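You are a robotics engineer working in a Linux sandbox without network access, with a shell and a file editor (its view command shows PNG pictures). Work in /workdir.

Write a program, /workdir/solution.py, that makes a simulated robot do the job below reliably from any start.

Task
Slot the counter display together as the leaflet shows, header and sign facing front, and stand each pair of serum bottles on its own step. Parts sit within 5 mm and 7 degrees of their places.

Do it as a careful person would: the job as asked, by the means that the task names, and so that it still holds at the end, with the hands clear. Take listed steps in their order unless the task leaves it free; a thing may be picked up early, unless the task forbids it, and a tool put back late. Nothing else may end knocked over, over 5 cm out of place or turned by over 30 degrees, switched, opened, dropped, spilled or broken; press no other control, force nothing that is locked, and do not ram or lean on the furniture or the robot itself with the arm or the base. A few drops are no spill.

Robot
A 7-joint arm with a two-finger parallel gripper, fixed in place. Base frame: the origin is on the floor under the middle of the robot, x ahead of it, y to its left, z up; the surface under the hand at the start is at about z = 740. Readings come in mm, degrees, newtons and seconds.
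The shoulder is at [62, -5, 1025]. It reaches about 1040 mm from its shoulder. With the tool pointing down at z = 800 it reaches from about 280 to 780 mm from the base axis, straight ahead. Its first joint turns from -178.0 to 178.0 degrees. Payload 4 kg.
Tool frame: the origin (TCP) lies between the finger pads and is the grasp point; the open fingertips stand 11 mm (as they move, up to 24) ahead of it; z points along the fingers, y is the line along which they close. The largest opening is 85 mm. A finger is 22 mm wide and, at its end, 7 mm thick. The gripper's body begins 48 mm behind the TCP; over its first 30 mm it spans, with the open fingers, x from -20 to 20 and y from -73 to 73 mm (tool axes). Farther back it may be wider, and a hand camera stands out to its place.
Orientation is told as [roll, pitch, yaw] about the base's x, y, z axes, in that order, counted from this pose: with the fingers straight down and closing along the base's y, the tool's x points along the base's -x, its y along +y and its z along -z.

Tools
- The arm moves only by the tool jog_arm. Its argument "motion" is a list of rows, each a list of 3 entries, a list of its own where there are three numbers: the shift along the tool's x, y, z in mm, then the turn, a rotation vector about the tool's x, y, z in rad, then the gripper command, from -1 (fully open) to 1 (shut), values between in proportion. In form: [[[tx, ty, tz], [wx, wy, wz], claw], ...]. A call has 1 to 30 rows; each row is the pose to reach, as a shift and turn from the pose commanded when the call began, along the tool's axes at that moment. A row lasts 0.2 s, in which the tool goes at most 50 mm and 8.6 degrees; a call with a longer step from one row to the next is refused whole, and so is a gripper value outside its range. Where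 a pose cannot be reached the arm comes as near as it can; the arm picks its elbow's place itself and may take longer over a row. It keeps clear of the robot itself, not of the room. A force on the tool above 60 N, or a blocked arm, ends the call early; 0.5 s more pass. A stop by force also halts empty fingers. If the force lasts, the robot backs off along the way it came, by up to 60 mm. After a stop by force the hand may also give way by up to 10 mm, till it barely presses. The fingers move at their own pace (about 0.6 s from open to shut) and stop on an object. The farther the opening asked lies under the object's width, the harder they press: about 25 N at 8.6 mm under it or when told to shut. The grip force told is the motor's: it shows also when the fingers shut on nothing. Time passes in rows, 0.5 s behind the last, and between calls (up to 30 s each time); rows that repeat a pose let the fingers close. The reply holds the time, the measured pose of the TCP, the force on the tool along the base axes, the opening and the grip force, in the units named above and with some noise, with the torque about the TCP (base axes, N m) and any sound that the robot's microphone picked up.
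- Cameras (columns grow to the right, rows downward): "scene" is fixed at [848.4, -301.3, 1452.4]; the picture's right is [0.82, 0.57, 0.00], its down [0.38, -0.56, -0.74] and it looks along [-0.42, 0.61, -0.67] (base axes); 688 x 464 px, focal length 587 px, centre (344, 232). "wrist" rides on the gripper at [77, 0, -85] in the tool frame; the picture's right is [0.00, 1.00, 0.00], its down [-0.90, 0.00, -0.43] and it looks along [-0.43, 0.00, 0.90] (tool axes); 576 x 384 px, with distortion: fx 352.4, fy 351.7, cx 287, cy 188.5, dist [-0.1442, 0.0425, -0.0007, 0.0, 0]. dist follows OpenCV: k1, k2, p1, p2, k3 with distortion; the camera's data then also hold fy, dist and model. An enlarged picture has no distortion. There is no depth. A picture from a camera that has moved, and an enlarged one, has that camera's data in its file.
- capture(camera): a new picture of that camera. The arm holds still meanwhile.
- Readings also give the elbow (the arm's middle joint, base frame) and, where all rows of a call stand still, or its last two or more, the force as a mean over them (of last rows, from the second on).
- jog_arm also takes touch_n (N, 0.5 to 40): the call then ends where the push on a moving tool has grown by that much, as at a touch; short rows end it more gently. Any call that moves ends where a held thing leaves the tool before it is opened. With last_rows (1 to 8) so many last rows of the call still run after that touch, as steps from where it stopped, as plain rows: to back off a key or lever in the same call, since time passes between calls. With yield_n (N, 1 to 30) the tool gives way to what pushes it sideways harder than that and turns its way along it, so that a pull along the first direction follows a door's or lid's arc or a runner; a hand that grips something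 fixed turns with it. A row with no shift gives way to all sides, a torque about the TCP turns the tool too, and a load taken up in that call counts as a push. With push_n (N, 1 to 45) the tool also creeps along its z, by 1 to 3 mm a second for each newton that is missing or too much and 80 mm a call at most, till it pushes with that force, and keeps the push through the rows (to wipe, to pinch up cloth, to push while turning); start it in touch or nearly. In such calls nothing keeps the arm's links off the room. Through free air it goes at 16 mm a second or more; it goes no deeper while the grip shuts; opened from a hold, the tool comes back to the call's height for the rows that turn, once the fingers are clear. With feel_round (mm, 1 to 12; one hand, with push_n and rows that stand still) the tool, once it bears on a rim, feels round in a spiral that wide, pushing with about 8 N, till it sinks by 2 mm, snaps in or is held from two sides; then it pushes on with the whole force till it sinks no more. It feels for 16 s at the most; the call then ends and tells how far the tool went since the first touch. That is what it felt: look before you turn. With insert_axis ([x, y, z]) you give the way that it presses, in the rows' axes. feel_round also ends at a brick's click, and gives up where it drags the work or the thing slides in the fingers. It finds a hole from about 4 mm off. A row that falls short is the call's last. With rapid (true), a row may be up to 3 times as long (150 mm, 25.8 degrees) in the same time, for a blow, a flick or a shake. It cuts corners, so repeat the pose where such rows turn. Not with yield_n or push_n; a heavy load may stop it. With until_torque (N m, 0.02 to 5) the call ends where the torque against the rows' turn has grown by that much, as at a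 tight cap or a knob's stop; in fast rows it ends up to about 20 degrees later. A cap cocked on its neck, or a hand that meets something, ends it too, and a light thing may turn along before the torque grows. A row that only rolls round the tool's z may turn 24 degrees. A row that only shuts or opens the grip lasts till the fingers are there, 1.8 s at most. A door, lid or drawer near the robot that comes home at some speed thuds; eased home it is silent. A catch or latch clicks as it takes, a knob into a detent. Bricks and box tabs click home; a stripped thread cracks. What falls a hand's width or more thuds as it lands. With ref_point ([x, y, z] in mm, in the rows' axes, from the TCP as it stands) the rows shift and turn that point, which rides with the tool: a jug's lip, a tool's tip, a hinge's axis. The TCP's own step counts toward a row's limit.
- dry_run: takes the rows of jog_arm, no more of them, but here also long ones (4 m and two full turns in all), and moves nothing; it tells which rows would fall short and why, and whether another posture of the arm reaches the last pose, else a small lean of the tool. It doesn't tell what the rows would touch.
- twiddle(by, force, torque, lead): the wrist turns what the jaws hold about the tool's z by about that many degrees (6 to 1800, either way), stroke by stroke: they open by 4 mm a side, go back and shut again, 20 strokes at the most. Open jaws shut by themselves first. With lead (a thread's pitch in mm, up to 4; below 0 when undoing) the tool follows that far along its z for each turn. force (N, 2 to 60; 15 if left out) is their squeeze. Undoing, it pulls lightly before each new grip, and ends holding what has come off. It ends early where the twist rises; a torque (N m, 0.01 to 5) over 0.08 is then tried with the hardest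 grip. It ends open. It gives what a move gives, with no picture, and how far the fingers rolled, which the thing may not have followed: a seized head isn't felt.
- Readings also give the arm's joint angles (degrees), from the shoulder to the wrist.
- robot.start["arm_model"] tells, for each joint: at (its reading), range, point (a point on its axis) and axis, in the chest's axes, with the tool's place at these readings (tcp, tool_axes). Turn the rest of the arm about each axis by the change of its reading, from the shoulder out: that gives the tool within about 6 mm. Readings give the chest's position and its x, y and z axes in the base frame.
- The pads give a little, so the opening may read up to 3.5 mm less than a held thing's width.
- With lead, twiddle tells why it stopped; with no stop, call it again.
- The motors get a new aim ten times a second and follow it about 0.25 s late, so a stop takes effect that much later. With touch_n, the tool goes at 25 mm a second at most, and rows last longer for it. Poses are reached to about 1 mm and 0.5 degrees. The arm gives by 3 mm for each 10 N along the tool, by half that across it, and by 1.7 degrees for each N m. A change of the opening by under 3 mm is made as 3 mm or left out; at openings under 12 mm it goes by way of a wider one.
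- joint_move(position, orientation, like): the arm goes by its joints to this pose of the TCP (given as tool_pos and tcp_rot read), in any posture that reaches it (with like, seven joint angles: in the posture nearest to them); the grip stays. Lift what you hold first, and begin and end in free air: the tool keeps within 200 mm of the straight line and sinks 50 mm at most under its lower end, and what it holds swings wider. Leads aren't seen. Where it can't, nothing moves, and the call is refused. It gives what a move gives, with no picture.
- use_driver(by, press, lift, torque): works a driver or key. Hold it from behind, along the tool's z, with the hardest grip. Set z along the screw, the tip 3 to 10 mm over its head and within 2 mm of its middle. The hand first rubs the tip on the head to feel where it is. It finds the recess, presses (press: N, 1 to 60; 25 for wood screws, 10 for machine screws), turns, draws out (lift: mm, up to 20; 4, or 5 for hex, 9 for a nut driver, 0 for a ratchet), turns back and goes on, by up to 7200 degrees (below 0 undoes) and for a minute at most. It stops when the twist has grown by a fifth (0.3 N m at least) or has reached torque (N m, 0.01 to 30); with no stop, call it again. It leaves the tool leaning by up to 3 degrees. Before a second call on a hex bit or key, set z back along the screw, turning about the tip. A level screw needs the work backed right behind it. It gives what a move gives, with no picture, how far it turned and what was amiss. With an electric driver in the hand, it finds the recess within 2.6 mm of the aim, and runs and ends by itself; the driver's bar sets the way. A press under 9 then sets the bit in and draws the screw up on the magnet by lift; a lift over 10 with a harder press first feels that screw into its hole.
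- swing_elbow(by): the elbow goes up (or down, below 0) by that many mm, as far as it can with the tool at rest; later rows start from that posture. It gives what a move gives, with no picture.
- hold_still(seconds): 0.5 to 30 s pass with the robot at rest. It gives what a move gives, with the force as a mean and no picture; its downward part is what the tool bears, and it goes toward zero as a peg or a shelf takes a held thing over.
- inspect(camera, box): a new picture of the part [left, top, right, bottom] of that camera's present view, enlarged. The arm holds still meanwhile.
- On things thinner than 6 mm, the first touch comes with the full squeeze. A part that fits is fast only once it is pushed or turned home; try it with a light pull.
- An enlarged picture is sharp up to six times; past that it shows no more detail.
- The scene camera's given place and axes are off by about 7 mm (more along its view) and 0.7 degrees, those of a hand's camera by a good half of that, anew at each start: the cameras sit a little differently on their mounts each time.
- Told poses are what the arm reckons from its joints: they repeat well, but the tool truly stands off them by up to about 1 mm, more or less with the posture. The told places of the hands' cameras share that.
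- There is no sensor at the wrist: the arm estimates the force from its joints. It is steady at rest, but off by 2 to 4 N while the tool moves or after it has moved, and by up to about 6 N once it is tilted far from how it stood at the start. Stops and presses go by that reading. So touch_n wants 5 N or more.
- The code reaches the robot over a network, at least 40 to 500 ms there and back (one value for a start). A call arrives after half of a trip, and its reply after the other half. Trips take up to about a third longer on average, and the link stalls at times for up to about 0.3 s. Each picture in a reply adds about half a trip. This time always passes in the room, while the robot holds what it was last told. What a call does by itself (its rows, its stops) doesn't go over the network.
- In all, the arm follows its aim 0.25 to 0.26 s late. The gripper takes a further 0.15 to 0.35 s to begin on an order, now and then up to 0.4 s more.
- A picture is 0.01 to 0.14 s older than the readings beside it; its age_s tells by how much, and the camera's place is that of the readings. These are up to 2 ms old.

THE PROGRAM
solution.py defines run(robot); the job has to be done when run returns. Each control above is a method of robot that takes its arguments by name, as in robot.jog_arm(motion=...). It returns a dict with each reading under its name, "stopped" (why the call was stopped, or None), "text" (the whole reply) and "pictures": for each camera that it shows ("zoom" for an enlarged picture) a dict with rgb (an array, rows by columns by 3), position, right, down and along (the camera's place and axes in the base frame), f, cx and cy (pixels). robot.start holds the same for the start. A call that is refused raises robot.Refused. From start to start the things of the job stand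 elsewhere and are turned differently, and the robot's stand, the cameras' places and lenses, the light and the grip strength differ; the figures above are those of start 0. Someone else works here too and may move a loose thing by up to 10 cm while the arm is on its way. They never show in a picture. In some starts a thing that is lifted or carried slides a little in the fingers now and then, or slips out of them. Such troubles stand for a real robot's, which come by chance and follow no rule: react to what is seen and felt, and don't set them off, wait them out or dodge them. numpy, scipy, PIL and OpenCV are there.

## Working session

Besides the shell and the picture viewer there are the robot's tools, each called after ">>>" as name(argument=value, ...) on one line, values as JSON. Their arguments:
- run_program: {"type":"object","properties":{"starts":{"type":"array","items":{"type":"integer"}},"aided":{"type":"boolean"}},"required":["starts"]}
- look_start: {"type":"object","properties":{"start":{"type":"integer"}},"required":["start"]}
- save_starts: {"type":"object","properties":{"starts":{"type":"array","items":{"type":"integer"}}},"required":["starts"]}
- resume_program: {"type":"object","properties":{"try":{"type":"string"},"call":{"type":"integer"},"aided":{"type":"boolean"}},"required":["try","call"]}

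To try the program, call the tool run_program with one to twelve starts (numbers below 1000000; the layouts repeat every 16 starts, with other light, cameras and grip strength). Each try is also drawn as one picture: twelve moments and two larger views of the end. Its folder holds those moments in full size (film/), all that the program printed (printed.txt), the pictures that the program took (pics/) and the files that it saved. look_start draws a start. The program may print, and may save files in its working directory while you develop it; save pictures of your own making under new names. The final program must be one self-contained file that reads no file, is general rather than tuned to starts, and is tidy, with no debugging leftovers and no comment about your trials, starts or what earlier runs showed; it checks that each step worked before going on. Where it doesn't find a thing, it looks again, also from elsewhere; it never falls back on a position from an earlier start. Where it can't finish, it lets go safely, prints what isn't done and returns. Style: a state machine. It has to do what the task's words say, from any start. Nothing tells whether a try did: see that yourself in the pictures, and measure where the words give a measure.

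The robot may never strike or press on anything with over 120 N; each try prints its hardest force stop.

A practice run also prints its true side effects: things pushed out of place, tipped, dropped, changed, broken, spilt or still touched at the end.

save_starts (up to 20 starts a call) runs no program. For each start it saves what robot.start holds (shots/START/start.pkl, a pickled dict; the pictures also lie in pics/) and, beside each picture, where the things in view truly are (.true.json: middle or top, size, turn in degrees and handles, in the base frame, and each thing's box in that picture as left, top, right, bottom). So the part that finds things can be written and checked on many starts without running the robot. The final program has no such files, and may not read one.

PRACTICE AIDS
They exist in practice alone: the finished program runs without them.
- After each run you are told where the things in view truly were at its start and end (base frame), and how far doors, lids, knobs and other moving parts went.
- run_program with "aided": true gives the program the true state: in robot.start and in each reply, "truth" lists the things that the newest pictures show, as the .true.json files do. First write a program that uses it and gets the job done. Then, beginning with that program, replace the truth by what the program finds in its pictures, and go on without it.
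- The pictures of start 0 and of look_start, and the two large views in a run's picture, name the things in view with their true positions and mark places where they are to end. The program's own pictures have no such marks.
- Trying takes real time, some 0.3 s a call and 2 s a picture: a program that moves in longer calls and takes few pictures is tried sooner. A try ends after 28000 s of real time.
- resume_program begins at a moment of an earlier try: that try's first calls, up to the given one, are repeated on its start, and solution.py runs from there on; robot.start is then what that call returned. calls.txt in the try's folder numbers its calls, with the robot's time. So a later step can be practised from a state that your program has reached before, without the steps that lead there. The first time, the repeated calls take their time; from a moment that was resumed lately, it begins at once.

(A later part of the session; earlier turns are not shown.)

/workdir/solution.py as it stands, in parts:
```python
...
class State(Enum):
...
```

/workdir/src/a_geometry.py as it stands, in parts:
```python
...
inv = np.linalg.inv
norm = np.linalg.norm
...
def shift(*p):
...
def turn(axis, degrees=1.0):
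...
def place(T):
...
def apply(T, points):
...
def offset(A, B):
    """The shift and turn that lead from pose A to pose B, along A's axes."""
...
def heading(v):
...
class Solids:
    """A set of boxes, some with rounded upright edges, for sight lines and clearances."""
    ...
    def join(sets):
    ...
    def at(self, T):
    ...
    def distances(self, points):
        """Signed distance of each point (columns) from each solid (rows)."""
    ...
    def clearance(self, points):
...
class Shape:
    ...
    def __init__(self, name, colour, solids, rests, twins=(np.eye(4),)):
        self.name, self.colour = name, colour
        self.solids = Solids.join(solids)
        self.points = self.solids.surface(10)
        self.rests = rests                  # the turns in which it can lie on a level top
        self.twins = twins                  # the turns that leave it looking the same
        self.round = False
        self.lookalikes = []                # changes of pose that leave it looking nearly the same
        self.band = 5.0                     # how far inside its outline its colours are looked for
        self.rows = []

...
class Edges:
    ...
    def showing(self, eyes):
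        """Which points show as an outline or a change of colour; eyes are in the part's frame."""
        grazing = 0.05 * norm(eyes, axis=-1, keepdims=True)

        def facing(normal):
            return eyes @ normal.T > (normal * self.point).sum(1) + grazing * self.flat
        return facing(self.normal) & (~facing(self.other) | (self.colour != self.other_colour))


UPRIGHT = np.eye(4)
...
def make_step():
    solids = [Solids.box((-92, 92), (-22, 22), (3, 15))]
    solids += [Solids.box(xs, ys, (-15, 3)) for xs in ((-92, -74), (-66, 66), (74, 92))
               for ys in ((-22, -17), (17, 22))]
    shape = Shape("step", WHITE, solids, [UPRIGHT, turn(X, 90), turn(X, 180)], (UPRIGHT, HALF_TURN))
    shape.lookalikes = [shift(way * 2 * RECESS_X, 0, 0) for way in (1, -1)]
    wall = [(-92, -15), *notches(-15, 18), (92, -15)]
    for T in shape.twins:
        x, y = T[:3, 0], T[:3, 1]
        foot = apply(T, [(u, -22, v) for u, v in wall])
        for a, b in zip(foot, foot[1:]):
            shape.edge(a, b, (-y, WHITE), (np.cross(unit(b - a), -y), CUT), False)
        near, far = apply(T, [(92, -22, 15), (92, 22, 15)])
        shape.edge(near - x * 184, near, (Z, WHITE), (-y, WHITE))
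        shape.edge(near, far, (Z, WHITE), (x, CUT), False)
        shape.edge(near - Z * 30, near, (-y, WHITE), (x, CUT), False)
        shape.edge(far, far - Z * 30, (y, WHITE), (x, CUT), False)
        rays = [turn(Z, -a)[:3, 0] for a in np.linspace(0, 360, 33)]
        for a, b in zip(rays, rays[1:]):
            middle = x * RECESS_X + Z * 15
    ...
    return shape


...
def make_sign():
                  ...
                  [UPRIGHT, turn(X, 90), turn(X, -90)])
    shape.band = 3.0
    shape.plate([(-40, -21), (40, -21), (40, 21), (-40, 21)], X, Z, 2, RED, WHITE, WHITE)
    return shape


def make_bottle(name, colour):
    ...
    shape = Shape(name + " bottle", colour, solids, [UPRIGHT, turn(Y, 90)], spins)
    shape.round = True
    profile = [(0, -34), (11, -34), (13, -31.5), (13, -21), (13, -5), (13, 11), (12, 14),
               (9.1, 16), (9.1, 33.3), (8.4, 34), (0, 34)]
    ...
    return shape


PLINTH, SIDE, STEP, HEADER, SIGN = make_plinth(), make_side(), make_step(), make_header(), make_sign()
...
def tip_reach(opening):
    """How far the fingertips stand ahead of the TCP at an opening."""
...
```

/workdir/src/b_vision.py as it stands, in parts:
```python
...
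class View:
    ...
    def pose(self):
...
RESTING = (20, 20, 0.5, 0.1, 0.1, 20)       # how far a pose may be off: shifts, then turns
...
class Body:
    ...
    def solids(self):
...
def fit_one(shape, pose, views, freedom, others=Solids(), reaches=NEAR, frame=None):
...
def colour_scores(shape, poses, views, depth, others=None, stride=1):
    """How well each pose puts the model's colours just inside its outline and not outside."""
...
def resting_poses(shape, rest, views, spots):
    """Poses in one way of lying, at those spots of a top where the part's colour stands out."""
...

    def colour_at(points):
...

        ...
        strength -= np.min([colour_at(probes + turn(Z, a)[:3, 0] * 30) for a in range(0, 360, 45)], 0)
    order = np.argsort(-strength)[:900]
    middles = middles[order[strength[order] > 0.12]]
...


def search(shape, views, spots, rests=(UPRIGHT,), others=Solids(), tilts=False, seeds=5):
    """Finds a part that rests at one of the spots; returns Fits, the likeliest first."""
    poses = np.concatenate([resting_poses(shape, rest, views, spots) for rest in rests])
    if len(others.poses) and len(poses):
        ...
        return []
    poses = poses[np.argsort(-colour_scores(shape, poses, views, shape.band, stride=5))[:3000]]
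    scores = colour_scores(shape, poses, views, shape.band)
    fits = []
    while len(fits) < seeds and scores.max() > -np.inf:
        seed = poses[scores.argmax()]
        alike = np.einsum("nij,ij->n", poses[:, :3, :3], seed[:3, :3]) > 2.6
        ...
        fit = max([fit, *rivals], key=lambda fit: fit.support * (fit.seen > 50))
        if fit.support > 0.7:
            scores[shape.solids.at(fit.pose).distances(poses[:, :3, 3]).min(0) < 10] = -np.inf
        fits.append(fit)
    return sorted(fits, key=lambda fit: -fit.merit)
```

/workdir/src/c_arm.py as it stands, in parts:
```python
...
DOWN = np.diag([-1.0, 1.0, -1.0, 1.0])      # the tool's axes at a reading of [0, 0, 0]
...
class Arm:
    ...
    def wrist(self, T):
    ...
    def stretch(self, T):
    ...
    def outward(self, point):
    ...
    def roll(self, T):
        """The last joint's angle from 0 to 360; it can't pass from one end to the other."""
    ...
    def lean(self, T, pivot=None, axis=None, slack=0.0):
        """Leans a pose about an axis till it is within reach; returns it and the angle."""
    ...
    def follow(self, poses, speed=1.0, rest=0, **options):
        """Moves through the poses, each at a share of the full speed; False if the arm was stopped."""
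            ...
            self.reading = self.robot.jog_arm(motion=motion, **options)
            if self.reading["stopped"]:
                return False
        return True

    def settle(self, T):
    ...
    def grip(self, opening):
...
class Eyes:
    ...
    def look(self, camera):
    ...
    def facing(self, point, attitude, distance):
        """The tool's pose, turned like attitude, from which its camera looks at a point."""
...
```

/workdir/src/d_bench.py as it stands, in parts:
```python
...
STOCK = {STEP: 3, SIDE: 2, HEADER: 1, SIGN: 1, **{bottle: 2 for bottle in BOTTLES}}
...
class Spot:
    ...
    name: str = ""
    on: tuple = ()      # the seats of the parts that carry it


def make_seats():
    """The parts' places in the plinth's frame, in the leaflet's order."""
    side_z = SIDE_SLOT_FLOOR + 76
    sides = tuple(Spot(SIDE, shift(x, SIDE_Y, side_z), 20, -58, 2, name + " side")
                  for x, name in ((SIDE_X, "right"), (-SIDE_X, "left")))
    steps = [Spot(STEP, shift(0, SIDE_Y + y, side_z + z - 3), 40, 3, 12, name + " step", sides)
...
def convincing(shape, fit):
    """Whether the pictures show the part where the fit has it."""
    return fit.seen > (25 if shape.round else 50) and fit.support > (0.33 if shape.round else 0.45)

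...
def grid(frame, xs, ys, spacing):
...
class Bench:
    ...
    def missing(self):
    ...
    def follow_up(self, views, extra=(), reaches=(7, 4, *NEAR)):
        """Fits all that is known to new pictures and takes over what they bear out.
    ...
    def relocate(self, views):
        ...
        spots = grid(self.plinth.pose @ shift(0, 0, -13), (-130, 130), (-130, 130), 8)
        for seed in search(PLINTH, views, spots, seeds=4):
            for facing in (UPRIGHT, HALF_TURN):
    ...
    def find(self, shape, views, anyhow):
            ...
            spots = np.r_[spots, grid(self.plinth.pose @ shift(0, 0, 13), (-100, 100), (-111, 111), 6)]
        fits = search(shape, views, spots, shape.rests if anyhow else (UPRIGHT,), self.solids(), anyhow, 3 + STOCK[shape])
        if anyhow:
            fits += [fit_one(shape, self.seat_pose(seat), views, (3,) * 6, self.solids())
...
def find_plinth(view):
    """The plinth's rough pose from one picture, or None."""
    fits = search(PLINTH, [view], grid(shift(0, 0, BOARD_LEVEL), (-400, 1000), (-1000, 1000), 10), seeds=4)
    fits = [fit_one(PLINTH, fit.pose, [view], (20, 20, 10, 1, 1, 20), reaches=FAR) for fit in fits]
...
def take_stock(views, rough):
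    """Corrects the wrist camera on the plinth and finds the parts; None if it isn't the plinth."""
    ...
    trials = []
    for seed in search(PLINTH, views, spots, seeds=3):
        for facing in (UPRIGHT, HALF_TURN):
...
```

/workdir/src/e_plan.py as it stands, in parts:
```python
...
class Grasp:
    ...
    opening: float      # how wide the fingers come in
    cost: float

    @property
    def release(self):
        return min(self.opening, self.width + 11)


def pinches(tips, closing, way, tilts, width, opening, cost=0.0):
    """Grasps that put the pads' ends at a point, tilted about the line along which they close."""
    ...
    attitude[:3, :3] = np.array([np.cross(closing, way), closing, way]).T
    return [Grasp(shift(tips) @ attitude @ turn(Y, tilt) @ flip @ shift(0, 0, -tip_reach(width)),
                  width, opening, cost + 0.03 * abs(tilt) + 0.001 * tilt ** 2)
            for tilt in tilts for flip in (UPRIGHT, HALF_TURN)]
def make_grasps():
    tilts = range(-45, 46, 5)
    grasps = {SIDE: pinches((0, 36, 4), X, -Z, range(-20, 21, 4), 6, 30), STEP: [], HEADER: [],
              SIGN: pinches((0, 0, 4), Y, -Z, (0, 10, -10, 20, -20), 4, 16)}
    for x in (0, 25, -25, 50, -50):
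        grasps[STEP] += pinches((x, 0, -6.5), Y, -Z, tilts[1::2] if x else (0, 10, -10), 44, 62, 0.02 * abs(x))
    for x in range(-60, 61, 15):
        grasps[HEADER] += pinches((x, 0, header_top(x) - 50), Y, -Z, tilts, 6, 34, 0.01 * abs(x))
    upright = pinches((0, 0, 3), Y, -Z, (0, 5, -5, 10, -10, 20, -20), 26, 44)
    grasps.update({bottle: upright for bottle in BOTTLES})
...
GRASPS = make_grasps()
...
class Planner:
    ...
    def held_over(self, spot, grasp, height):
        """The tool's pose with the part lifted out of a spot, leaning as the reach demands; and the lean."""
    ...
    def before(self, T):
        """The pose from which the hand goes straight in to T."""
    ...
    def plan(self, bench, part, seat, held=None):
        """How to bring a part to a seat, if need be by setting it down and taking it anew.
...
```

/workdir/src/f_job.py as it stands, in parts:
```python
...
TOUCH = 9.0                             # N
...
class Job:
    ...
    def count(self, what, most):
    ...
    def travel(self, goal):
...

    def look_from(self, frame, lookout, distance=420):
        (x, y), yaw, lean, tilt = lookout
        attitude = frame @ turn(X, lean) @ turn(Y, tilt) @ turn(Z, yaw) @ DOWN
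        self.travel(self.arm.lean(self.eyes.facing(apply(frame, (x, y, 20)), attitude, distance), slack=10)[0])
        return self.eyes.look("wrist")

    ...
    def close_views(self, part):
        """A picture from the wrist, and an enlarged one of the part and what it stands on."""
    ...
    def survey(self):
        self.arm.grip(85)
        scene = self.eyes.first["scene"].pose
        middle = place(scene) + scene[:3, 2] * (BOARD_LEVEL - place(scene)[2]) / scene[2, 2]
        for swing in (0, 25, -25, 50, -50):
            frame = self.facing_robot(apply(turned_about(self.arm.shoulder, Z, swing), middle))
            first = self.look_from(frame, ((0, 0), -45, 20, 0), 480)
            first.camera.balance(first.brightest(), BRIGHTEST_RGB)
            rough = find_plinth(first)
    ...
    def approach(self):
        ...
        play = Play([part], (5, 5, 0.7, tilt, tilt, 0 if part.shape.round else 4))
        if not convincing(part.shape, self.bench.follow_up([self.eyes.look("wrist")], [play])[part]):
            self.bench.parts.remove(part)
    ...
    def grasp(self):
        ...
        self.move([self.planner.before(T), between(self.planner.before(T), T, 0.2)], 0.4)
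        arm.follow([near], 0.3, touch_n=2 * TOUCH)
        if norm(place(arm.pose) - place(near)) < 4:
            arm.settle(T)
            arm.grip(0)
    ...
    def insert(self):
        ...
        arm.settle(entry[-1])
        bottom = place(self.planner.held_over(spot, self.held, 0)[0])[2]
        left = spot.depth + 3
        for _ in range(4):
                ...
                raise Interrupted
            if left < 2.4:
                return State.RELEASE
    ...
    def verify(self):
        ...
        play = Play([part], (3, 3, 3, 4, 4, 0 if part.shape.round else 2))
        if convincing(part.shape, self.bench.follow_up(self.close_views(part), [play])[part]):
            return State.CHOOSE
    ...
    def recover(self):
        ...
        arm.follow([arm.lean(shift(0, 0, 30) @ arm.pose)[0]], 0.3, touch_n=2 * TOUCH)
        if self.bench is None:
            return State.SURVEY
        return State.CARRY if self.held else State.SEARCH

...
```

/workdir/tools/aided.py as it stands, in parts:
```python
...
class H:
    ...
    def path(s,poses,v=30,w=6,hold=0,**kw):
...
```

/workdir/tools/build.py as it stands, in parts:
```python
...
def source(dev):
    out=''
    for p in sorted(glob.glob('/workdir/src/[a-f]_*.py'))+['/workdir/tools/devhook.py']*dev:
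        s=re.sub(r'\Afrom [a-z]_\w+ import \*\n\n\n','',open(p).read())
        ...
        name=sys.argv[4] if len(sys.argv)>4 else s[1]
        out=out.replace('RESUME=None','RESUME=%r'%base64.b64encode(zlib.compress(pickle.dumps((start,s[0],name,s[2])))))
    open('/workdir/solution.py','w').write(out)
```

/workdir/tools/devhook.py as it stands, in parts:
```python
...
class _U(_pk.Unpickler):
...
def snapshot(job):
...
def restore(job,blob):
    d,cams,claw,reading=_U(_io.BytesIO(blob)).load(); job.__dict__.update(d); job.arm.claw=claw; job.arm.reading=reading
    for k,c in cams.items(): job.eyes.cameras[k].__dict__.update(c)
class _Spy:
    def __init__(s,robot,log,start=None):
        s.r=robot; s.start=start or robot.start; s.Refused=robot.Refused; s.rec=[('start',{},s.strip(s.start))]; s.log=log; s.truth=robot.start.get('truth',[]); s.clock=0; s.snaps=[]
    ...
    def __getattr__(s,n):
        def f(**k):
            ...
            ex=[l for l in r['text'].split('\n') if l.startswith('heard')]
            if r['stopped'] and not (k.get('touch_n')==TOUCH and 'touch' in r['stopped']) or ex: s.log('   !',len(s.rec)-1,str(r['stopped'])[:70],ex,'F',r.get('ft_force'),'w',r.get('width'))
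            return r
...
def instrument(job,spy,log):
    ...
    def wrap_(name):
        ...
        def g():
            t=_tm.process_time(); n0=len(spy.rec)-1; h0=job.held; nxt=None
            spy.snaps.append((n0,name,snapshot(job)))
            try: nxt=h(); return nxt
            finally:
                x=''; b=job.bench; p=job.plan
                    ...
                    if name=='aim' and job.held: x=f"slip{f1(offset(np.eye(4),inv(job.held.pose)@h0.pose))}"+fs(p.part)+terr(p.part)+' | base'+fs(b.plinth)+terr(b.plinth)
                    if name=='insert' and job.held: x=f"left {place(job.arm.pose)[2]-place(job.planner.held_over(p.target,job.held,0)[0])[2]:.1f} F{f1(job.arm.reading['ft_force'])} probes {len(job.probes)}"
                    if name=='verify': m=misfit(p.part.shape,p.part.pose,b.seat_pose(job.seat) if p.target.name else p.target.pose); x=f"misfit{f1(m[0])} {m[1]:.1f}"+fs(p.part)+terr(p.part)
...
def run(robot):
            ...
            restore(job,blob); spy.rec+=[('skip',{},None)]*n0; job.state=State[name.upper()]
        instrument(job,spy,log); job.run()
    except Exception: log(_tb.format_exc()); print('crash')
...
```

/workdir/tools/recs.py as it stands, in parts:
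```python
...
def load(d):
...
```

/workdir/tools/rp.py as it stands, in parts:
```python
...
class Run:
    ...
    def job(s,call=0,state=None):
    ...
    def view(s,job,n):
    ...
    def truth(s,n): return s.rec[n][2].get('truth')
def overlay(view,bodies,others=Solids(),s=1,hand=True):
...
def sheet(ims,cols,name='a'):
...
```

View /workdir/view/a.png

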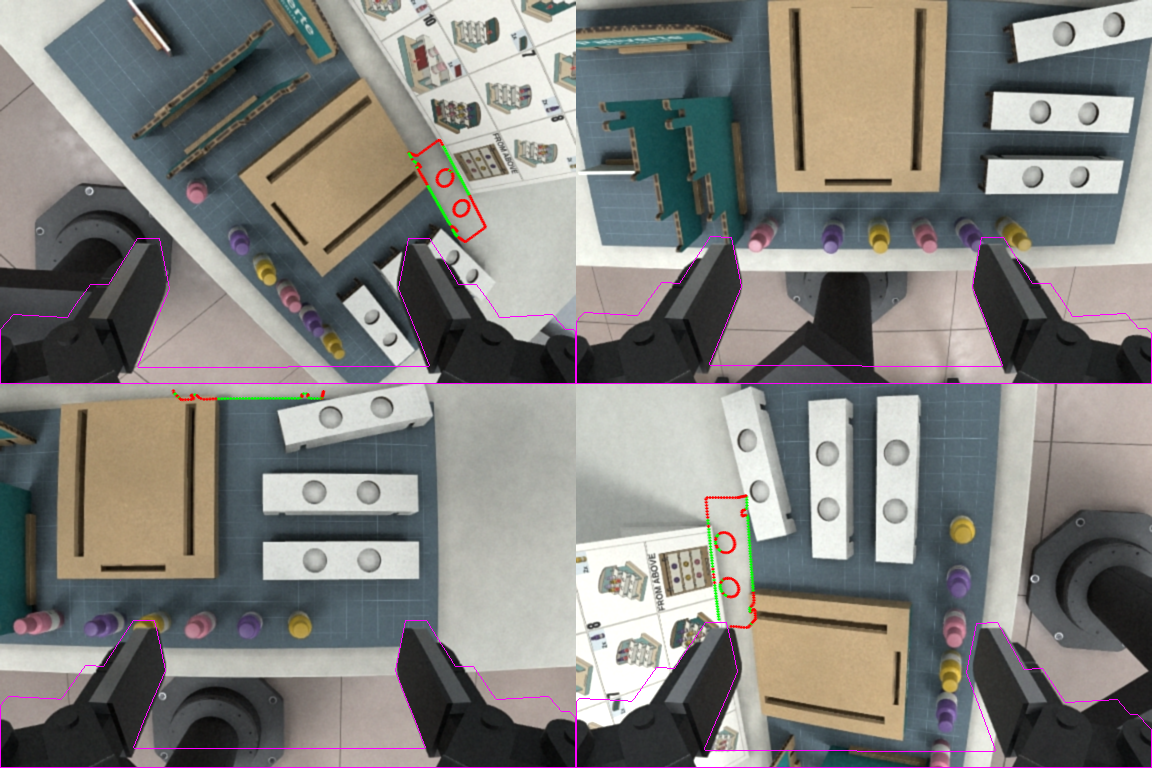

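```bash
cd /workdir && cat > /tmp/t.py <<'EOF'
import sys; sys.path.insert(0,'/workdir/tools')
from rp import *
r=Run('013_start103'); job=r.job(19,'choose'); b=job.bench
caps=[n for n in range(3,20) if r.rec[n][0]=='capture']; views=[r.view(job,n) for n in caps]
b.parts=[p for p in b.parts if p.shape is not STEP]
spots = grid(b.frame, (-520, 520), (-260, 150),7)
for f in search(STEP,views,spots,(UPRIGHT,),b.solids(),False,8): print(apply(inv(b.frame),place(f.pose)),heading(f.pose[:3,0]).round(),round(f.seen),round(f.support,2))
T=shift(739,286,762)@turn(Z,-32); print(apply(inv(b.frame),place(T)))
poses=resting_poses(STEP,UPRIGHT,views,spots); d=norm(poses[:,:3,3]-place(T),axis=1); print(len(poses),d.min())
print(colour_scores(STEP,np.array([T,shift(655,231,762)@turn(Z,-45)]),views,5))
f=fit_one(STEP,T,views,RESTING); print(f.seen,f.support)
EOF
python /tmp/t.py
```

```text
[250.07 -90.78  14.72] 135.0 3119 0.96
[250.07 -10.73  15.  ] 135.0 2778 0.96
[307.92 -90.82  15.3 ] 135.0 2500 0.57
[137.26 141.27  15.1 ] 135.0 2768 0.47
[117.16 141.24  15.13] 135.0 2831 0.44
[-126.47  141.28   15.04] 135.0 2538 0.45
[-143.17  141.29   14.95] 135.0 2416 0.43
[-313.4  -222.87   13.77] 135.0 2137 0.37
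[270.31  87.06  15.29]
16200 11.110181216741235
[ 858.77 1534.19]
2683.987680614768 0.9759081478177567
```

```bash
cd /workdir && cat > /tmp/t.py <<'EOF'
import sys; sys.path.insert(0,'/workdir/tools')
from rp import *
ims=[]
for name,n0 in (('013_start102',127),('013_start104',152),('013_start107',129),('013_start101',142)):
    r=Run(name); n=[k for k in range(n0,n0+8) if r.rec[k][0]=='capture'][0]; job=r.job(n,'grasp')
    ims.append(overlay(r.view(job,n),job.bench.bodies,job.bench.racks))
sheet(ims,2)
EOF
python /tmp/t.py
```

```text
(no output)
```

View /workdir/view/a.png

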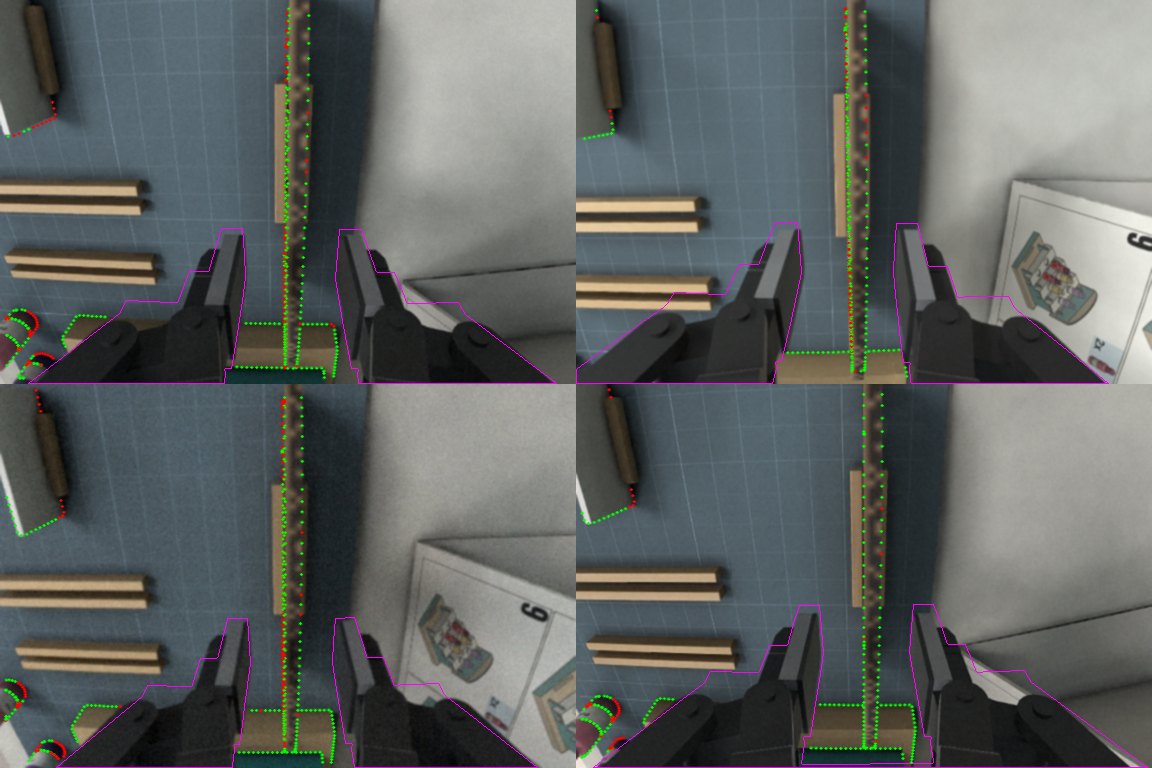

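```bash
cd /workdir && python - <<'EOF'
import pickle
for s in range(16):
    r=pickle.load(open(f'shots/{s}/start.pkl','rb')); print(s,r['joint angles'],r['tool_pos'],r['elbow'])
EOF
grep -n "header" -A14 tools/aided.py | sed -n 1,60p
```

```text
0 [21.8, 14.6, -20.1, 83.9, 5.0, 82.3, 138.1] [386.3, 246.4, 1081.7] [159.0, 33.0, 1433.2]
1 [22.5, 22.5, 48.1, 90.2, -17.2, 75.0, -152.1] [486.9, -80.0, 1019.0] [216.1, 56.1, 1411.9]
2 [-4.5, 19.6, -39.6, 92.6, 13.0, 72.4, 142.6] [431.3, 170.0, 1019.9] [196.0, -18.0, 1422.0]
3 [73.4, 18.0, -0.2, 82.4, 0.0, 79.6, 106.4] [182.5, 421.9, 1058.9] [102.0, 122.9, 1425.1]
4 [122.4, -35.4, 78.8, 90.7, 34.9, 95.8, 138.0] [425.5, 16.9, 1097.6] [197.0, -196.0, 1371.0]
5 [62.0, 16.7, -3.0, 82.2, 0.9, 81.1, 114.9] [246.7, 388.0, 1070.0] [120.8, 103.9, 1427.9]
6 [47.1, 15.9, -5.7, 87.8, 1.6, 76.4, 127.0] [320.1, 328.3, 1046.2] [142.1, 80.1, 1430.1]
7 [-46.4, 45.3, -96.7, 89.6, 45.2, 95.0, 131.8] [459.8, 14.3, 1047.9] [253.9, -222.0, 1325.0]
8 [83.9, 7.5, -1.7, 88.7, 0.2, 83.8, 94.3] [87.9, 366.0, 1098.9] [71.1, 53.9, 1441.9]
9 [-45.2, 26.7, -82.1, 86.8, 26.5, 89.3, 143.5] [431.6, 53.7, 1093.4] [181.8, -137.9, 1403.1]
10 [24.7, 27.0, -17.0, 80.7, 8.0, 73.5, 137.8] [453.4, 281.0, 1002.5] [233.8, 74.1, 1401.1]
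11 [92.4, 21.7, -1.4, 82.6, 0.5, 75.7, 86.1] [31.9, 459.2, 1028.8] [59.0, 155.1, 1416.2]
12 [74.7, 19.6, -1.6, 87.3, 0.6, 73.1, 103.6] [166.6, 428.5, 1020.4] [101.9, 134.9, 1421.1]
13 [77.2, 6.4, -0.5, 90.8, 0.1, 82.7, 102.3] [135.4, 351.1, 1093.5] [76.0, 45.1, 1443.0]
14 [77.6, 6.6, -0.5, 92.1, 0.1, 81.4, 101.9] [132.6, 351.3, 1085.5] [75.9, 45.9, 1443.0]
15 [59.6, 16.6, -2.0, 84.7, 0.6, 78.7, 118.4] [266.0, 375.5, 1057.5] [125.0, 101.1, 1427.9]
38:    nom={'header':[(-250,115)],'side':[(-160,-45),(-220,-45)],'sign':[(-315,-40)]}
39-    e=[]
40-    for t in tr:
41-        k=t['name'].split()[-1]
42-        if k in nom: e.append(min((np.array([*t['centre'][:2],748])-B@[*n,0] for n in nom[k]),key=lambda o:np.linalg.norm(o-org)))
43-    org=np.mean(e,0); h=H(robot)
44-    W=lambda *p: org+B@np.array(p,float); Lc=lambda p:B.T@(np.array(p)-org)
45-    def ori(psi,phi=0,lean=0): return B@Rx(lean)@Ry(phi)@Rz(psi)@R0
46-    def fit(p,psi,phi=0,D=722):
47-        for l in np.arange(0,60,0.5):
48-            if wd(p,ori(psi,phi,l))<D: return l
49-    def free(p,R,D=715):
50-        ax=np.cross([0,0,1],SH-p); ax/=np.linalg.norm(ax)
51-        for l in range(60):
52-            Q=Rot.from_rotvec(ax*np.radians(l)).as_matrix()@R
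--
95:    t=near('header',[-250,115,52])
96-    for x in range(-40,61,10):
97-        for phi in range(-15,41,5):
98-            off=np.array([x,0,76+29*np.sqrt(1-(x/98)**2)-28-52.5]); g=W(*(t[0]+off)); d=W(x,128.3,111+52.5+off[2])
99-            l1=fit(g+[0,0,10],0,phi,730); l2=fit(d+[0,0,27],0,phi,730)
100-            c=l2+2*max(0,l1-2)+.1*l1+abs(x)*.005+abs(phi)*.01
101-            if best is None or c<best[0]: best=(c,x,phi,l1,l2,off,g,d)
102:    c,x,phi,l1,l2,off,g,d=best; print('header',best[:5])
103-    R=ori(0,phi,l1); h.grip(30); travel(g-R[:,2]*60,free(g-R[:,2]*60,R),240); h.go(g,R,v=15); h.grip(0); say('  grasp'); robot.capture(camera='wrist')
104-    h.go(g+[0,0,20],free(g+[0,0,20],R,728),v=5); say('  lifted')
105-    piv=W(x,128.3,154); hh=off[2]+52.5-20
106-    def hp(s):
107-        for l in np.arange(0,40,.25):
108-            p=piv+B@Rx(l)@[0,0,hh+s]; R=ori(0,phi,l)
109-            if wd(p,R)<730: return p,R,l
110:    p,R,l=hp(30); travel(p,R,260); say('  hover'); print(l,near('header',Lc(p)-off)); robot.capture(camera='wrist')
111:    h.path([hp(s)[:2] for s in range(26,-25,-4)],v=5,touch_n=6); say('  down'); print(near('header',Lc(p)-off))
112:    h.grip(20); print(near('header',Lc(p)-off)); q=h.p-h.R[:,2]*70; h.go(q,free(q,h.R)); print('  placed',near('header',Lc(p)-off))
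113-    col={'purple':(-32,142),'yellow':(26,200),'pink':(-90,84)}
114-    for i,c in((2,'purple'),(1,'yellow'),(0,'pink')):
115-        for sx,tx in zip(col[c],(-32,32)):
116-            t=near('bottle',[sx,-125,34]); off=np.array([0,0,30.]); g=W(*(t[0]+off)); d=W(tx,49.3-61.75+53*i,68+30*i+64)
117-            l=fit(d+[0,0,15],-90); R=ori(-90,0,l); print(c,'lean',l)
118-            h.grip(45); travel(g+[0,0,40],R,250); h.go(g,R,v=15); h.grip(0); say('  grasp'); robot.capture(camera='wrist')
119-            travel(d+[0,0,50],free(d+[0,0,50],R),250); place(c,'bottle',d,R,off,15,32)
120-    t=near('sign',[-315,-40,21]); off=np.array([0,0,29.]); g=W(*(t[0]+off)); R=ori(0)
121-    h.grip(24); travel(g+[0,0,40],R,270); h.go(g,R,v=15); h.grip(0); say('  grasp'); robot.capture(camera='wrist')
122-    d=W(0,-57.8,12+50); travel(W(0,-100,120),R,120); travel(d+[0,0,22],R);place('sign','sign',d,R,off,22,14)
123-    travel(W(0,-100,300),free(W(0,-100,300),ori(0)))
124:    for k in('side','step','header','bottle','sign'): print(k,[(t[0].round(1).tolist(),t[1],t[2]) for t in truth(k)])
```

```bash
cd /workdir && python - <<'EOF'
def sub(p,*pairs):
    p='/workdir/src/'+p; s=open(p).read()
    for a,b in zip(pairs[::2],pairs[1::2]):
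        assert s.count(a)==1,(p,a,s.count(a)); s=s.replace(a,b)
    open(p,'w').write(s)
open('/workdir/tools/ed.py','w').write('''def sub(p,*pairs):
    p='/workdir/'+(p if '/' in p else 'src/'+p); s=open(p).read()
    for a,b in zip(pairs[::2],pairs[1::2]):
        assert s.count(a)==1,(p,a,s.count(a)); s=s.replace(a,b)
    open(p,'w').write(s)
''')
sub('a_geometry.py','grazing = 0.05 *','grazing = 0.1 *',
"        self.band = 5.0 ","        self.proof = 0.5                    # the share of its outline that has to show\n        self.band = 5.0 ",
"    shape.lookalikes = [shift","    shape.proof = 0.7\n    shape.lookalikes = [shift",
"    shape.band = 3.0\n","    shape.band, shape.proof = 3.0, 0.42\n",
"    shape.round = True\n","    shape.round, shape.proof = True, 0.33\n")
sub('d_bench.py',"fit.support > (0.33 if shape.round else 0.45)","fit.support > shape.proof",
"""    on: tuple = ()      # the seats of the parts that carry it
""","""    on: tuple = ()      # the seats of the parts that carry it

    def wedges_at(self, lean):
        \"\"\"How far over its seat the header binds in its forks when it leans that much.\"\"\"
        if self.shape is not HEADER or not self.on:
            return 0.0
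        return max(self.depth - 4 - 2 / np.tan(np.radians(lean + 0.1)), 0)
""")
sub('e_plan.py',"""    cost: float

    @property
    def release(self):
        return min(self.opening, self.width + 11)
""","""    release: float      # how wide they let go
    cost: float
""","def pinches(tips, closing, way, tilts, width, opening, cost=0.0):","def pinches(tips, closing, way, tilts, openings, cost=0.0):",
"""-tip_reach(width)),
                  width, opening, cost""","""-tip_reach(openings[0])),
                  *openings, cost""",
"range(-20, 21, 4), 6, 30)","range(-20, 21, 4), (6, 30, 17))","-20), 4, 16)","-20), (4, 16, 15))","44, 62, 0.02","(44, 62, 55), 0.02","tilts, 6, 34, 0.01","tilts, (6, 34, 44), 0.01","-20), 26, 44)","-20), (26, 44, 37))")
sub('f_job.py',"""        bottom = place(self.planner.held_over(spot, self.held, 0)[0])[2]
""","""        seated, lean = self.planner.held_over(spot, self.held, 0)
        bottom, wedged = place(seated)[2], spot.wedges_at(lean)
""","if left < 2.4:","if left < 2.4 + 1.2 * wedged:")
sub('tools/devhook.py',"not (k.get('touch_n')==TOUCH and 'touch' in r['stopped'])","not (k.get('touch_n')==TOUCH and 'as much as was ask' in r['stopped'])",
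"""x=f"left {place(job.arm.pose)[2]""","""x=f"stops {[round(c[2]['tool_pos'][2]-place(job.planner.held_over(p.target,job.held,0)[0])[2],1) for c in spy.rec[n0+1:] if c[2] and c[2]['stopped']]} left {place(job.arm.pose)[2]""",
"d,cams,claw,reading=_U(_io.BytesIO(blob)).load(); job.__dict__.update(d);","""d,cams,claw,reading=_U(_io.BytesIO(blob)).load(); job.__dict__.update(d)
    for g in (job.held,job.plan and job.plan.grasp):
        if g and 'release' not in g.__dict__: g.release=GRASPS[job.plan.part.shape][0].release
    pass;""")
EOF
cat > /tmp/t.py <<'EOF'
import sys; sys.path.insert(0,'/workdir/tools')
from rp import *
r=Run('013_start105'); job=r.job(0)
for n in (2,4,8,12,14,145): job.arm.reading=r.rec[n][2]; print(job.arm.roll(job.arm.pose).round(),r.rec[n][2]['joint angles'])
EOF
python /tmp/t.py; python tools/build.py dev 013_start105 144; grep -n "aim>" runs/013_start106/log.txt | sed -n 6,8p | cut -c1-150
```

```text
141.0 [25.8, 26.0, -21.2, 61.7, 13.2, 74.3, 32.1]
89.0 [21.3, 22.6, -36.7, 79.3, 11.9, 66.9, 78.3]
216.0 [63.0, 10.4, -14.1, 104.2, 32.5, 39.2, -52.5]
152.0 [7.2, 18.0, -16.1, 85.3, -5.8, 54.7, 25.5]
254.0 [31.0, 22.0, 6.8, 76.0, 2.3, 64.6, -72.2]
77.0 [31.7, 64.8, -21.9, 17.9, -1.4, 91.4, 96.7]
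39:157 272s aim>insert slip(0.5 -0.5 -2.4 0.2 0.7 0.1) fit 1734/0.96 err(-0.2 1.3 0.3) tilt 1/1 | base fit 653/0.93 err(-0.6 1.3 0.4) tilt 0/0
46:180 304s aim>insert slip(-2.2 -0.3 -0.5 0.1 -0.4 -0.1) fit 882/0.97 err(-1.5 0.4 -0.0) tilt 16/16 | base fit 2826/0.95 err(-0.4 0.9 0.4) tilt 0/0
50:189 313s aim>insert slip(0.3 -0.3 -0.6 -0.1 -0.1 -0.0) fit 877/0.96 err(-1.0 0.5 0.1) tilt 16/16 | base fit 2795/0.96 err(-0.9 1.5 0.5) tilt 0/0Traceback (most recent call last):
  File "<stdin>", line 43, in <module>
  File "<stdin>", line 2, in sub
FileNotFoundError: [Errno 2] No such file or directory: '/workdir/src/tools/devhook.py'
```

```bash
cd /workdir && PYTHONPATH=tools python - <<'EOF'
from ed import sub
sub('tools/devhook.py',"not (k.get('touch_n')==TOUCH and 'touch' in r['stopped'])","not (k.get('touch_n')==TOUCH and 'as much as was ask' in r['stopped'])",
"""x=f"left {place(job.arm.pose)[2]""","""x=f"stops {[round(float(c[2]['tool_pos'][2]-place(job.planner.held_over(p.target,job.held,0)[0])[2]),1) for c in spy.rec[n0+1:] if c[2] and c[2]['stopped']]} left {place(job.arm.pose)[2]""",
"d,cams,claw,reading=_U(_io.BytesIO(blob)).load(); job.__dict__.update(d);","""d,cams,claw,reading=_U(_io.BytesIO(blob)).load(); job.__dict__.update(d)
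    for g in (job.held,job.plan and job.plan.grasp):
        if g and 'release' not in g.__dict__: g.release=GRASPS[job.plan.part.shape][0].release
    pass;""",
"        instrument(job,spy,log); job.run()","        instrument(job,spy,log); job.run()",
"            spy.snaps.append((n0,name,snapshot(job)))\n","            spy.snaps.append((n0,name,snapshot(job)))\n            if UNTIL and name=='approach' and job.seat.name.endswith(UNTIL): return State.STOP\n",
"RESUME=None\n","RESUME=None\nUNTIL=None\n")
sub('tools/build.py',"    open('/workdir/solution.py'","    import os\n    if os.environ.get('UNTIL'): out=out.replace('UNTIL=None','UNTIL=%r'%os.environ['UNTIL'])\n    open('/workdir/solution.py'")
EOF
UNTIL=bottle python tools/build.py dev 013_start105 144; python -c "import solution"
```

```text
(no output)
```

>>> resume_program(try="013_start105", call=144, aided=true)

```text
start 105: the program ran to its end; ended at 289 s after 11 calls; force stops 0; side effects: none; picture: runs/014_start105/film.png
truly, at the start (base frame, mm): display side middle [348.0, 503.0, 824.0], turned -45.0 degrees; display side middle [305.0, 546.0, 824.0], turned -45.0 degrees; display step middle [747.0, 323.0, 763.0], turned -45.0 degrees; serum bottle middle [464.0, 274.0, 782.0], turned -20.0 degrees; serum bottle middle [341.0, 397.0, 782.0], turned -95.0 degrees; display step middle [691.0, 267.0, 763.0], turned -45.0 degrees; serum bottle middle [546.0, 192.0, 782.0], turned 30.0 degrees; serum bottle middle [423.0, 315.0, 782.0], turned -45.0 degrees; display step middle [634.0, 210.0, 763.0], turned -45.0 degrees; serum bottle middle [397.0, 351.0, 782.0], turned -71.0 degrees; serum bottle middle [505.0, 233.0, 782.0], turned 5.0 degrees; display header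 middle [397.0, 680.0, 800.0], turned -45.0 degrees; display sign middle [242.0, 617.0, 769.0], turned -45.0 degrees; display work board middle [493.0, 422.0, 750.0], turned -45.0 degrees; display plinth middle [522.0, 451.0, 761.0], turned -45.0 degrees
truly, at the end (base frame, mm): display side middle [580.0, 409.0, 830.0], turned -45.0 degrees; display side middle [480.0, 507.0, 830.0], turned -45.0 degrees; display step middle [561.0, 490.0, 867.0], turned -45.0 degrees; serum bottle middle [464.0, 274.0, 782.0], turned -20.0 degrees; serum bottle middle [341.0, 397.0, 782.0], turned -95.0 degrees; display step middle [524.0, 452.0, 837.0], turned -45.0 degrees; serum bottle middle [546.0, 192.0, 782.0], turned 30.0 degrees; serum bottle middle [423.0, 315.0, 782.0], turned -45.0 degrees; display step middle [487.0, 415.0, 807.0], turned -45.0 degrees; serum bottle middle [397.0, 351.0, 782.0], turned -71.0 degrees; serum bottle middle [505.0, 233.0, 782.0], turned 5.0 degrees; display header middle [587.0, 515.0, 912.0], turned -45.0 degrees; display sign middle [242.0, 617.0, 769.0], turned -45.0 degrees; display plinth middle [524.0, 451.0, 761.0], turned -45.0 degrees; display work board middle [493.0, 422.0, 750.0], turned -45.0 degrees; display leaflet middle [731.0, 576.0, 873.0], turned -44.0 degrees
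Not done: left purple bottle, right purple bottle, left yellow bottle, right yellow bottle, left pink bottle, right pink bottle, sign
```

```bash
cd /workdir && cut -c1-170 runs/014_start105/log.txt; UNTIL=bottle python tools/build.py dev 013_start106 182
```

```text
144 277s insert>release stops [10.1] left 10.1 F(0.0 0.7 -1.4) probes 7
151 281s verify>choose misfit(0.5 0.9 1.6) 0.1 fit 2872/0.95 err(0.2 -1.3 -0.1) tilt 0/0
153 281s choose>approach left purple bottle cost 0.7 to 'left purple bottle' lean 0.0 0.0 tilt 5
```

>>> resume_program(try="013_start106", call=182, aided=true)

```text
start 106: the program ran to its end; ended at 318 s after 11 calls; force stops 0; side effects: none; picture: runs/015_start106/film.png
truly, at the start (base frame, mm): display side middle [454.0, 468.0, 824.0], turned -45.0 degrees; display side middle [412.0, 511.0, 824.0], turned -45.0 degrees; display step middle [853.0, 288.0, 763.0], turned -45.0 degrees; serum bottle middle [570.0, 239.0, 782.0], turned -20.0 degrees; serum bottle middle [436.0, 355.0, 782.0], turned 142.0 degrees; display step middle [797.0, 231.0, 763.0], turned -45.0 degrees; serum bottle middle [652.0, 157.0, 782.0], turned 30.0 degrees; serum bottle middle [529.0, 280.0, 782.0], turned -45.0 degrees; display step middle [740.0, 175.0, 763.0], turned -45.0 degrees; serum bottle middle [488.0, 321.0, 782.0], turned -70.0 degrees; serum bottle middle [611.0, 198.0, 782.0], turned 5.0 degrees; display header middle [503.0, 645.0, 800.0], turned -45.0 degrees; display sign middle [348.0, 581.0, 769.0], turned -45.0 degrees
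truly, at the end (base frame, mm): display side middle [682.0, 372.0, 830.0], turned -45.0 degrees; display side middle [583.0, 471.0, 830.0], turned -45.0 degrees; display step middle [663.0, 453.0, 867.0], turned -45.0 degrees; serum bottle middle [569.0, 237.0, 782.0], turned -20.0 degrees; serum bottle middle [434.0, 352.0, 782.0], turned 142.0 degrees; display step middle [626.0, 416.0, 837.0], turned -45.0 degrees; serum bottle middle [652.0, 155.0, 782.0], turned 30.0 degrees; serum bottle middle [528.0, 278.0, 782.0], turned -45.0 degrees; display step middle [588.0, 378.0, 807.0], turned -45.0 degrees; serum bottle middle [487.0, 318.0, 782.0], turned -70.0 degrees; serum bottle middle [610.0, 196.0, 782.0], turned 5.0 degrees; display header middle [689.0, 478.0, 912.0], turned -45.0 degrees; display sign middle [346.0, 578.0, 769.0], turned -45.0 degrees; display plinth middle [625.0, 415.0, 761.0], turned -45.0 degrees; display work board middle [597.0, 385.0, 750.0], turned -45.0 degrees; display leaflet middle [890.0, 527.0, 873.0], turned -51.0 degrees
Not done: left purple bottle, right purple bottle, left yellow bottle, right yellow bottle, left pink bottle, right pink bottle, sign
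```

```bash
cd /workdir && cut -c1-170 runs/015_start106/log.txt | head -30
```

```text
182 310s insert>release stops [15.1] left 15.1 F(-2.6 -3.5 1.2) probes 7
189 313s verify>choose misfit(1.0 0.4 1.7) 0.2 fit 2233/0.93 err(0.2 0.0 1.7) tilt 0/0
191 313s choose>approach left purple bottle cost 1.1 to 'left purple bottle' lean 0.0 0.25 tilt 10
```

```bash
cd /workdir && cat > /tmp/t.py <<'EOF'
import sys; sys.path.insert(0,'/workdir/tools')
from rp import *
r=Run('013_start106'); job=r.job(110,'grasp'); p=job.plan
T=job.planner.held_over(p.source,p.grasp,0)[0]; print(place(T),job.arm.stretch(T),job.arm.span,place(job.planner.before(T)))
for n in range(108,114):
    k,a,rep=r.rec[n]; print(n,k,len(a.get('motion',[])),rep['tool_pos'],rep['tcp_rot'],rep['ft_force'],rep.get('joint angles'),rep['stopped'])
r=Run('013_start104')
for n in range(90,98):
    k,a,rep=r.rec[n]; print(n,k,len(a.get('motion',[])),rep['tool_pos'],rep['width'],rep['stopped'])
EOF
python /tmp/t.py; grep -h "insert>" runs/013_start10[1237]/log.txt | awk '{print $5}' | tr '\n' ' '
```

```text
[806.67 320.28 782.62] 727.9081730576828 728.1506646198496 [792.27 318.23 830.46]
108 jog_arm 4 [615.3, 425.6, 900.5] [-2.2, 10.2, 134.2] [-1.2, -3.0, 0.7] [41.2, 61.6, -2.7, 32.2, 12.5, 83.8, -89.1] None
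109 jog_arm 10 [796.2, 319.5, 832.0] [-14.7, 9.7, 132.6] [-1.4, -2.2, 1.5] [24.4, 71.7, -3.8, 24.0, 8.7, 67.5, -73.4] None
1.7 1.7 1.0 0.9 0.9 -1.2 -1.6 -1.1 -1.6 -0.6 -0.8 -0.6 0.4 0.7 1.7 1.6 1.3 1.0 0.4 -0.9 -1.3 -1.4 -1.6 -1.5 -1.8 1.8 1.2 1.5 0.4 -0.5 1.4 1.4 0.4 -0.2 0.5 -0.5 -2.0 -2.2 -1.1 -1.0 -1.3 -1.0 0.3 Traceback (most recent call last):
  File "/tmp/t.py", line 6, in <module>
    k,a,rep=r.rec[n]; print(n,k,len(a.get('motion',[])),rep['tool_pos'],rep['tcp_rot'],rep['ft_force'],rep.get('joint angles'),rep['stopped'])
                                                        ~~~^^^^^^^^^^^^
KeyError: 'tool_pos'
```

```bash
cd /workdir && cat > /tmp/t.py <<'EOF'
import sys; sys.path.insert(0,'/workdir/tools')
from rp import *
r=Run('013_start106')
for n in range(111,114):
    k,a,rep=r.rec[n]; print(n,k,len(a.get('motion',[])),rep['tool_pos'],rep['tcp_rot'],rep['ft_force'],rep.get('joint angles'),rep['stopped'])
r=Run('013_start104')
for n in range(90,98):
    k,a,rep=r.rec[n]; print(n,k,len(a.get('motion',[])),rep.get('tool_pos'),rep.get('width'),rep['stopped'])
EOF
python /tmp/t.py; grep -n "left" runs/013_start10[127]/log.txt | grep insert | awk '{print $5}' | sort -n | tail -3
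```

```text
111 jog_arm 1 [793.8, 319.1, 818.6] [-13.7, 9.6, 132.7] [-3.0, -3.4, 0.7] [24.7, 73.0, -3.5, 23.1, 8.8, 68.1, -73.5] None
112 jog_arm 3 [804.4, 322.4, 792.3] [-13.8, 10.0, 132.6] [-3.7, -2.6, 7.8] [24.9, 78.0, -3.1, 16.4, 8.7, 69.5, -73.2] None
113 jog_arm 3 [790.7, 317.8, 833.7] [-13.8, 10.1, 132.7] [-1.3, -2.3, -0.5] [24.9, 71.1, -3.0, 24.7, 8.8, 68.2, -73.7] None
90 jog_arm 3 [727.4, 231.5, 781.4] 62.1 None
91 jog_arm 1 [727.6, 230.9, 778.5] 62.1 None
92 jog_arm 1 [727.8, 231.0, 777.4] 62.1 None
93 jog_arm 1 [727.5, 231.4, 777.8] 62.1 None
94 jog_arm 4 [727.5, 231.3, 777.7] 43.9 None
95 jog_arm 2 [726.9, 231.2, 785.1] 43.9 None
96 jog_arm 16 [726.3, 231.7, 897.8] 0.0 stopped in row 4: the held thing left the tool; the commanded pose is now the measured one
97 jog_arm 3 [726.3, 231.8, 897.9] 0.0 None
1.7
1.7
1.8
```

```bash
cd /workdir && PYTHONPATH=tools python - <<'EOF'
from ed import sub
sub('c_arm.py',"""            if self.reading["stopped"]:
                return False
        return True
""","""            miss = offset(self.pose, rows[first:first + 30][-1])
            if self.reading["stopped"] or norm(miss[:3]) > 9 or norm(miss[3:]) > 4:
                return False
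        return True

    def unwind(self, T):
        \"\"\"Goes through free air to a pose, in the elbow-up posture that the plans count on.\"\"\"
        like = [heading(self.outward(self.wrist(T))), 20, 0, 85, 0, 75, 180 - self.roll(T)]
        angles = Rotation.from_matrix((T @ DOWN)[:3, :3]).as_euler("xyz", degrees=True)
        self.reading = self.robot.joint_move(position=place(T).tolist(), orientation=angles.tolist(),
                                             like=[float(joint) for joint in like])
""")
sub('f_job.py',"""        self.arm.grip(85)
        scene = self.eyes.first["scene"].pose
""","""        self.arm.grip(85)
        scene = self.eyes.first["scene"].pose
""","""            first = self.look_from(frame, ((0, 0), -45, 20, 0), 480)
""","""            overhead = self.viewpoint(frame, ((0, 0), -45, 20, 0), 480)
            rise = np.clip(place(overhead)[2] - place(self.arm.pose)[2], 0, 150)
            self.arm.follow([self.arm.lean(shift(Z * rise) @ self.arm.pose)[0]])
            self.arm.unwind(overhead)
            first = self.eyes.look("wrist")
""","""    def look_from(self, frame, lookout, distance=420):
        (x, y), yaw, lean, tilt = lookout
        attitude = frame @ turn(X, lean) @ turn(Y, tilt) @ turn(Z, yaw) @ DOWN
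        self.travel(self.arm.lean(self.eyes.facing(apply(frame, (x, y, 20)), attitude, distance), slack=10)[0])
        return""","""    def viewpoint(self, frame, lookout, distance):
        (x, y), yaw, lean, tilt = lookout
        attitude = frame @ turn(X, lean) @ turn(Y, tilt) @ turn(Z, yaw) @ DOWN
        return self.arm.lean(self.eyes.facing(apply(frame, (x, y, 20)), attitude, distance), slack=10)[0]

    def look_from(self, frame, lookout, distance=420):
        self.travel(self.viewpoint(frame, lookout, distance))
        return""",
"""self.bench.follow_up([self.eyes.look("wrist")], [play])[part]""","""self.bench.follow_up(self.close_views(part), [play])[part]""",
"""        arm.follow([near], 0.3, touch_n=2 * TOUCH)
        if norm(place(arm.pose) - place(near)) < 4:
""","""        if arm.follow([near], 0.3, touch_n=2 * TOUCH) or norm(place(arm.pose) - place(near)) < 4:
""",
"""        if self.bench is None:
            return State.SURVEY
""","""        arm.reading = self.robot.swing_elbow(by=100)
        if self.bench is None:
            return State.SURVEY
""")
sub('b_vision.py',"order = np.argsort(-strength)[:900]","order = np.argsort(-strength)[:2500 if shape is STEP else 900]",
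"""def search(shape, views, spots, rests=(UPRIGHT,), others=Solids(), tilts=False, seeds=5):
    \"\"\"Finds a part that rests at one of the spots; returns Fits, the likeliest first.\"\"\"
""","""def search(shape, views, spots, rests=(UPRIGHT,), others=Solids(), tilts=False, seeds=4, wanted=1):
    \"\"\"Finds parts that rest at the spots; returns Fits, the likeliest first.

    It ends when the wanted number show plainly, or when that many seeds have been tried.
    \"\"\"
""","""    while len(fits) < seeds and scores.max() > -np.inf:
""","""    while len(fits) < seeds and wanted and scores.max() > -np.inf:
""","""        if fit.support > 0.7:
            scores[shape.solids.at(fit.pose).distances(poses[:, :3, 3]).min(0) < 10] = -np.inf
        fits.append(fit)
""","""        solids = shape.solids.at(fit.pose)
        if fit.support > shape.proof + 0.2 and others.clearance(solids.poses[:, :3, 3]) > 0:
            scores[solids.distances(poses[:, :3, 3]).min(0) < 10] = -np.inf
            others, wanted = Solids.join([others, solids]), wanted - 1
        fits.append(fit)
""","[:3000]]","[:5000]]")
sub('d_bench.py',"""        fits = search(shape, views, spots, shape.rests if anyhow else (UPRIGHT,), self.solids(), anyhow, 3 + STOCK[shape])
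""","""        rests = shape.rests if anyhow else (UPRIGHT,)
        fits = search(shape, views, spots, rests, self.solids(), anyhow, 14, self.missing().count(shape))
""","search(PLINTH, views, spots, seeds=4)","search(PLINTH, views, spots)",", 10), seeds=4)",", 10))","search(PLINTH, views, spots, seeds=3)","search(PLINTH, views, spots)")
EOF
cat > /tmp/t.py <<'EOF'
import sys; sys.path.insert(0,'/workdir/tools')
from rp import *
for name in sys.argv[1:]:
    r=Run(name); n1=[q[0] for q in r.snaps if q[1]=='choose'][0]; job=r.job(n1,'choose'); b=job.bench
    caps=[n for n in range(1,n1) if r.rec[n][0]=='capture']; views=[r.view(job,n) for n in caps if 'wrist' in r.rec[n][2]['pictures']]
    t=time.time(); rough=find_plinth(views[0]); b=take_stock(views,rough if rough is not None else b.plinth.pose)
    T=[t for n in range(n1) for t in r.truth(n) or []]
    print(name,round(time.time()-t),rough is not None,[s.name for s in b.missing()],[round(min(norm(t['centre']-place(q.pose)) for t in T),1).item() for q in b.bodies])
EOF
python /tmp/t.py 013_start103 013_start101 013_start106
```

```text
013_start103 20 True [] [1.0, 1.3, 1.1, 0.8, 1.3, 0.9, 0.3, 0.3, 2.8, 2.7, 2.5, 2.6, 2.7, 2.7]
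013_start101 14 True [] [3.7, 4.2, 3.2, 3.7, 3.2, 3.5, 3.7, 3.8, 3.6, 3.4, 3.1, 3.4, 3.3, 3.7]
013_start106 17 True [] [0.9, 0.8, 1.3, 0.5, 0.9, 1.2, 1.0, 0.8, 1.5, 1.9, 1.6, 1.2, 1.7, 1.5]
```

```bash
cd /workdir && python tools/build.py dev && python -c "import solution"
```

```text
(no output)
```

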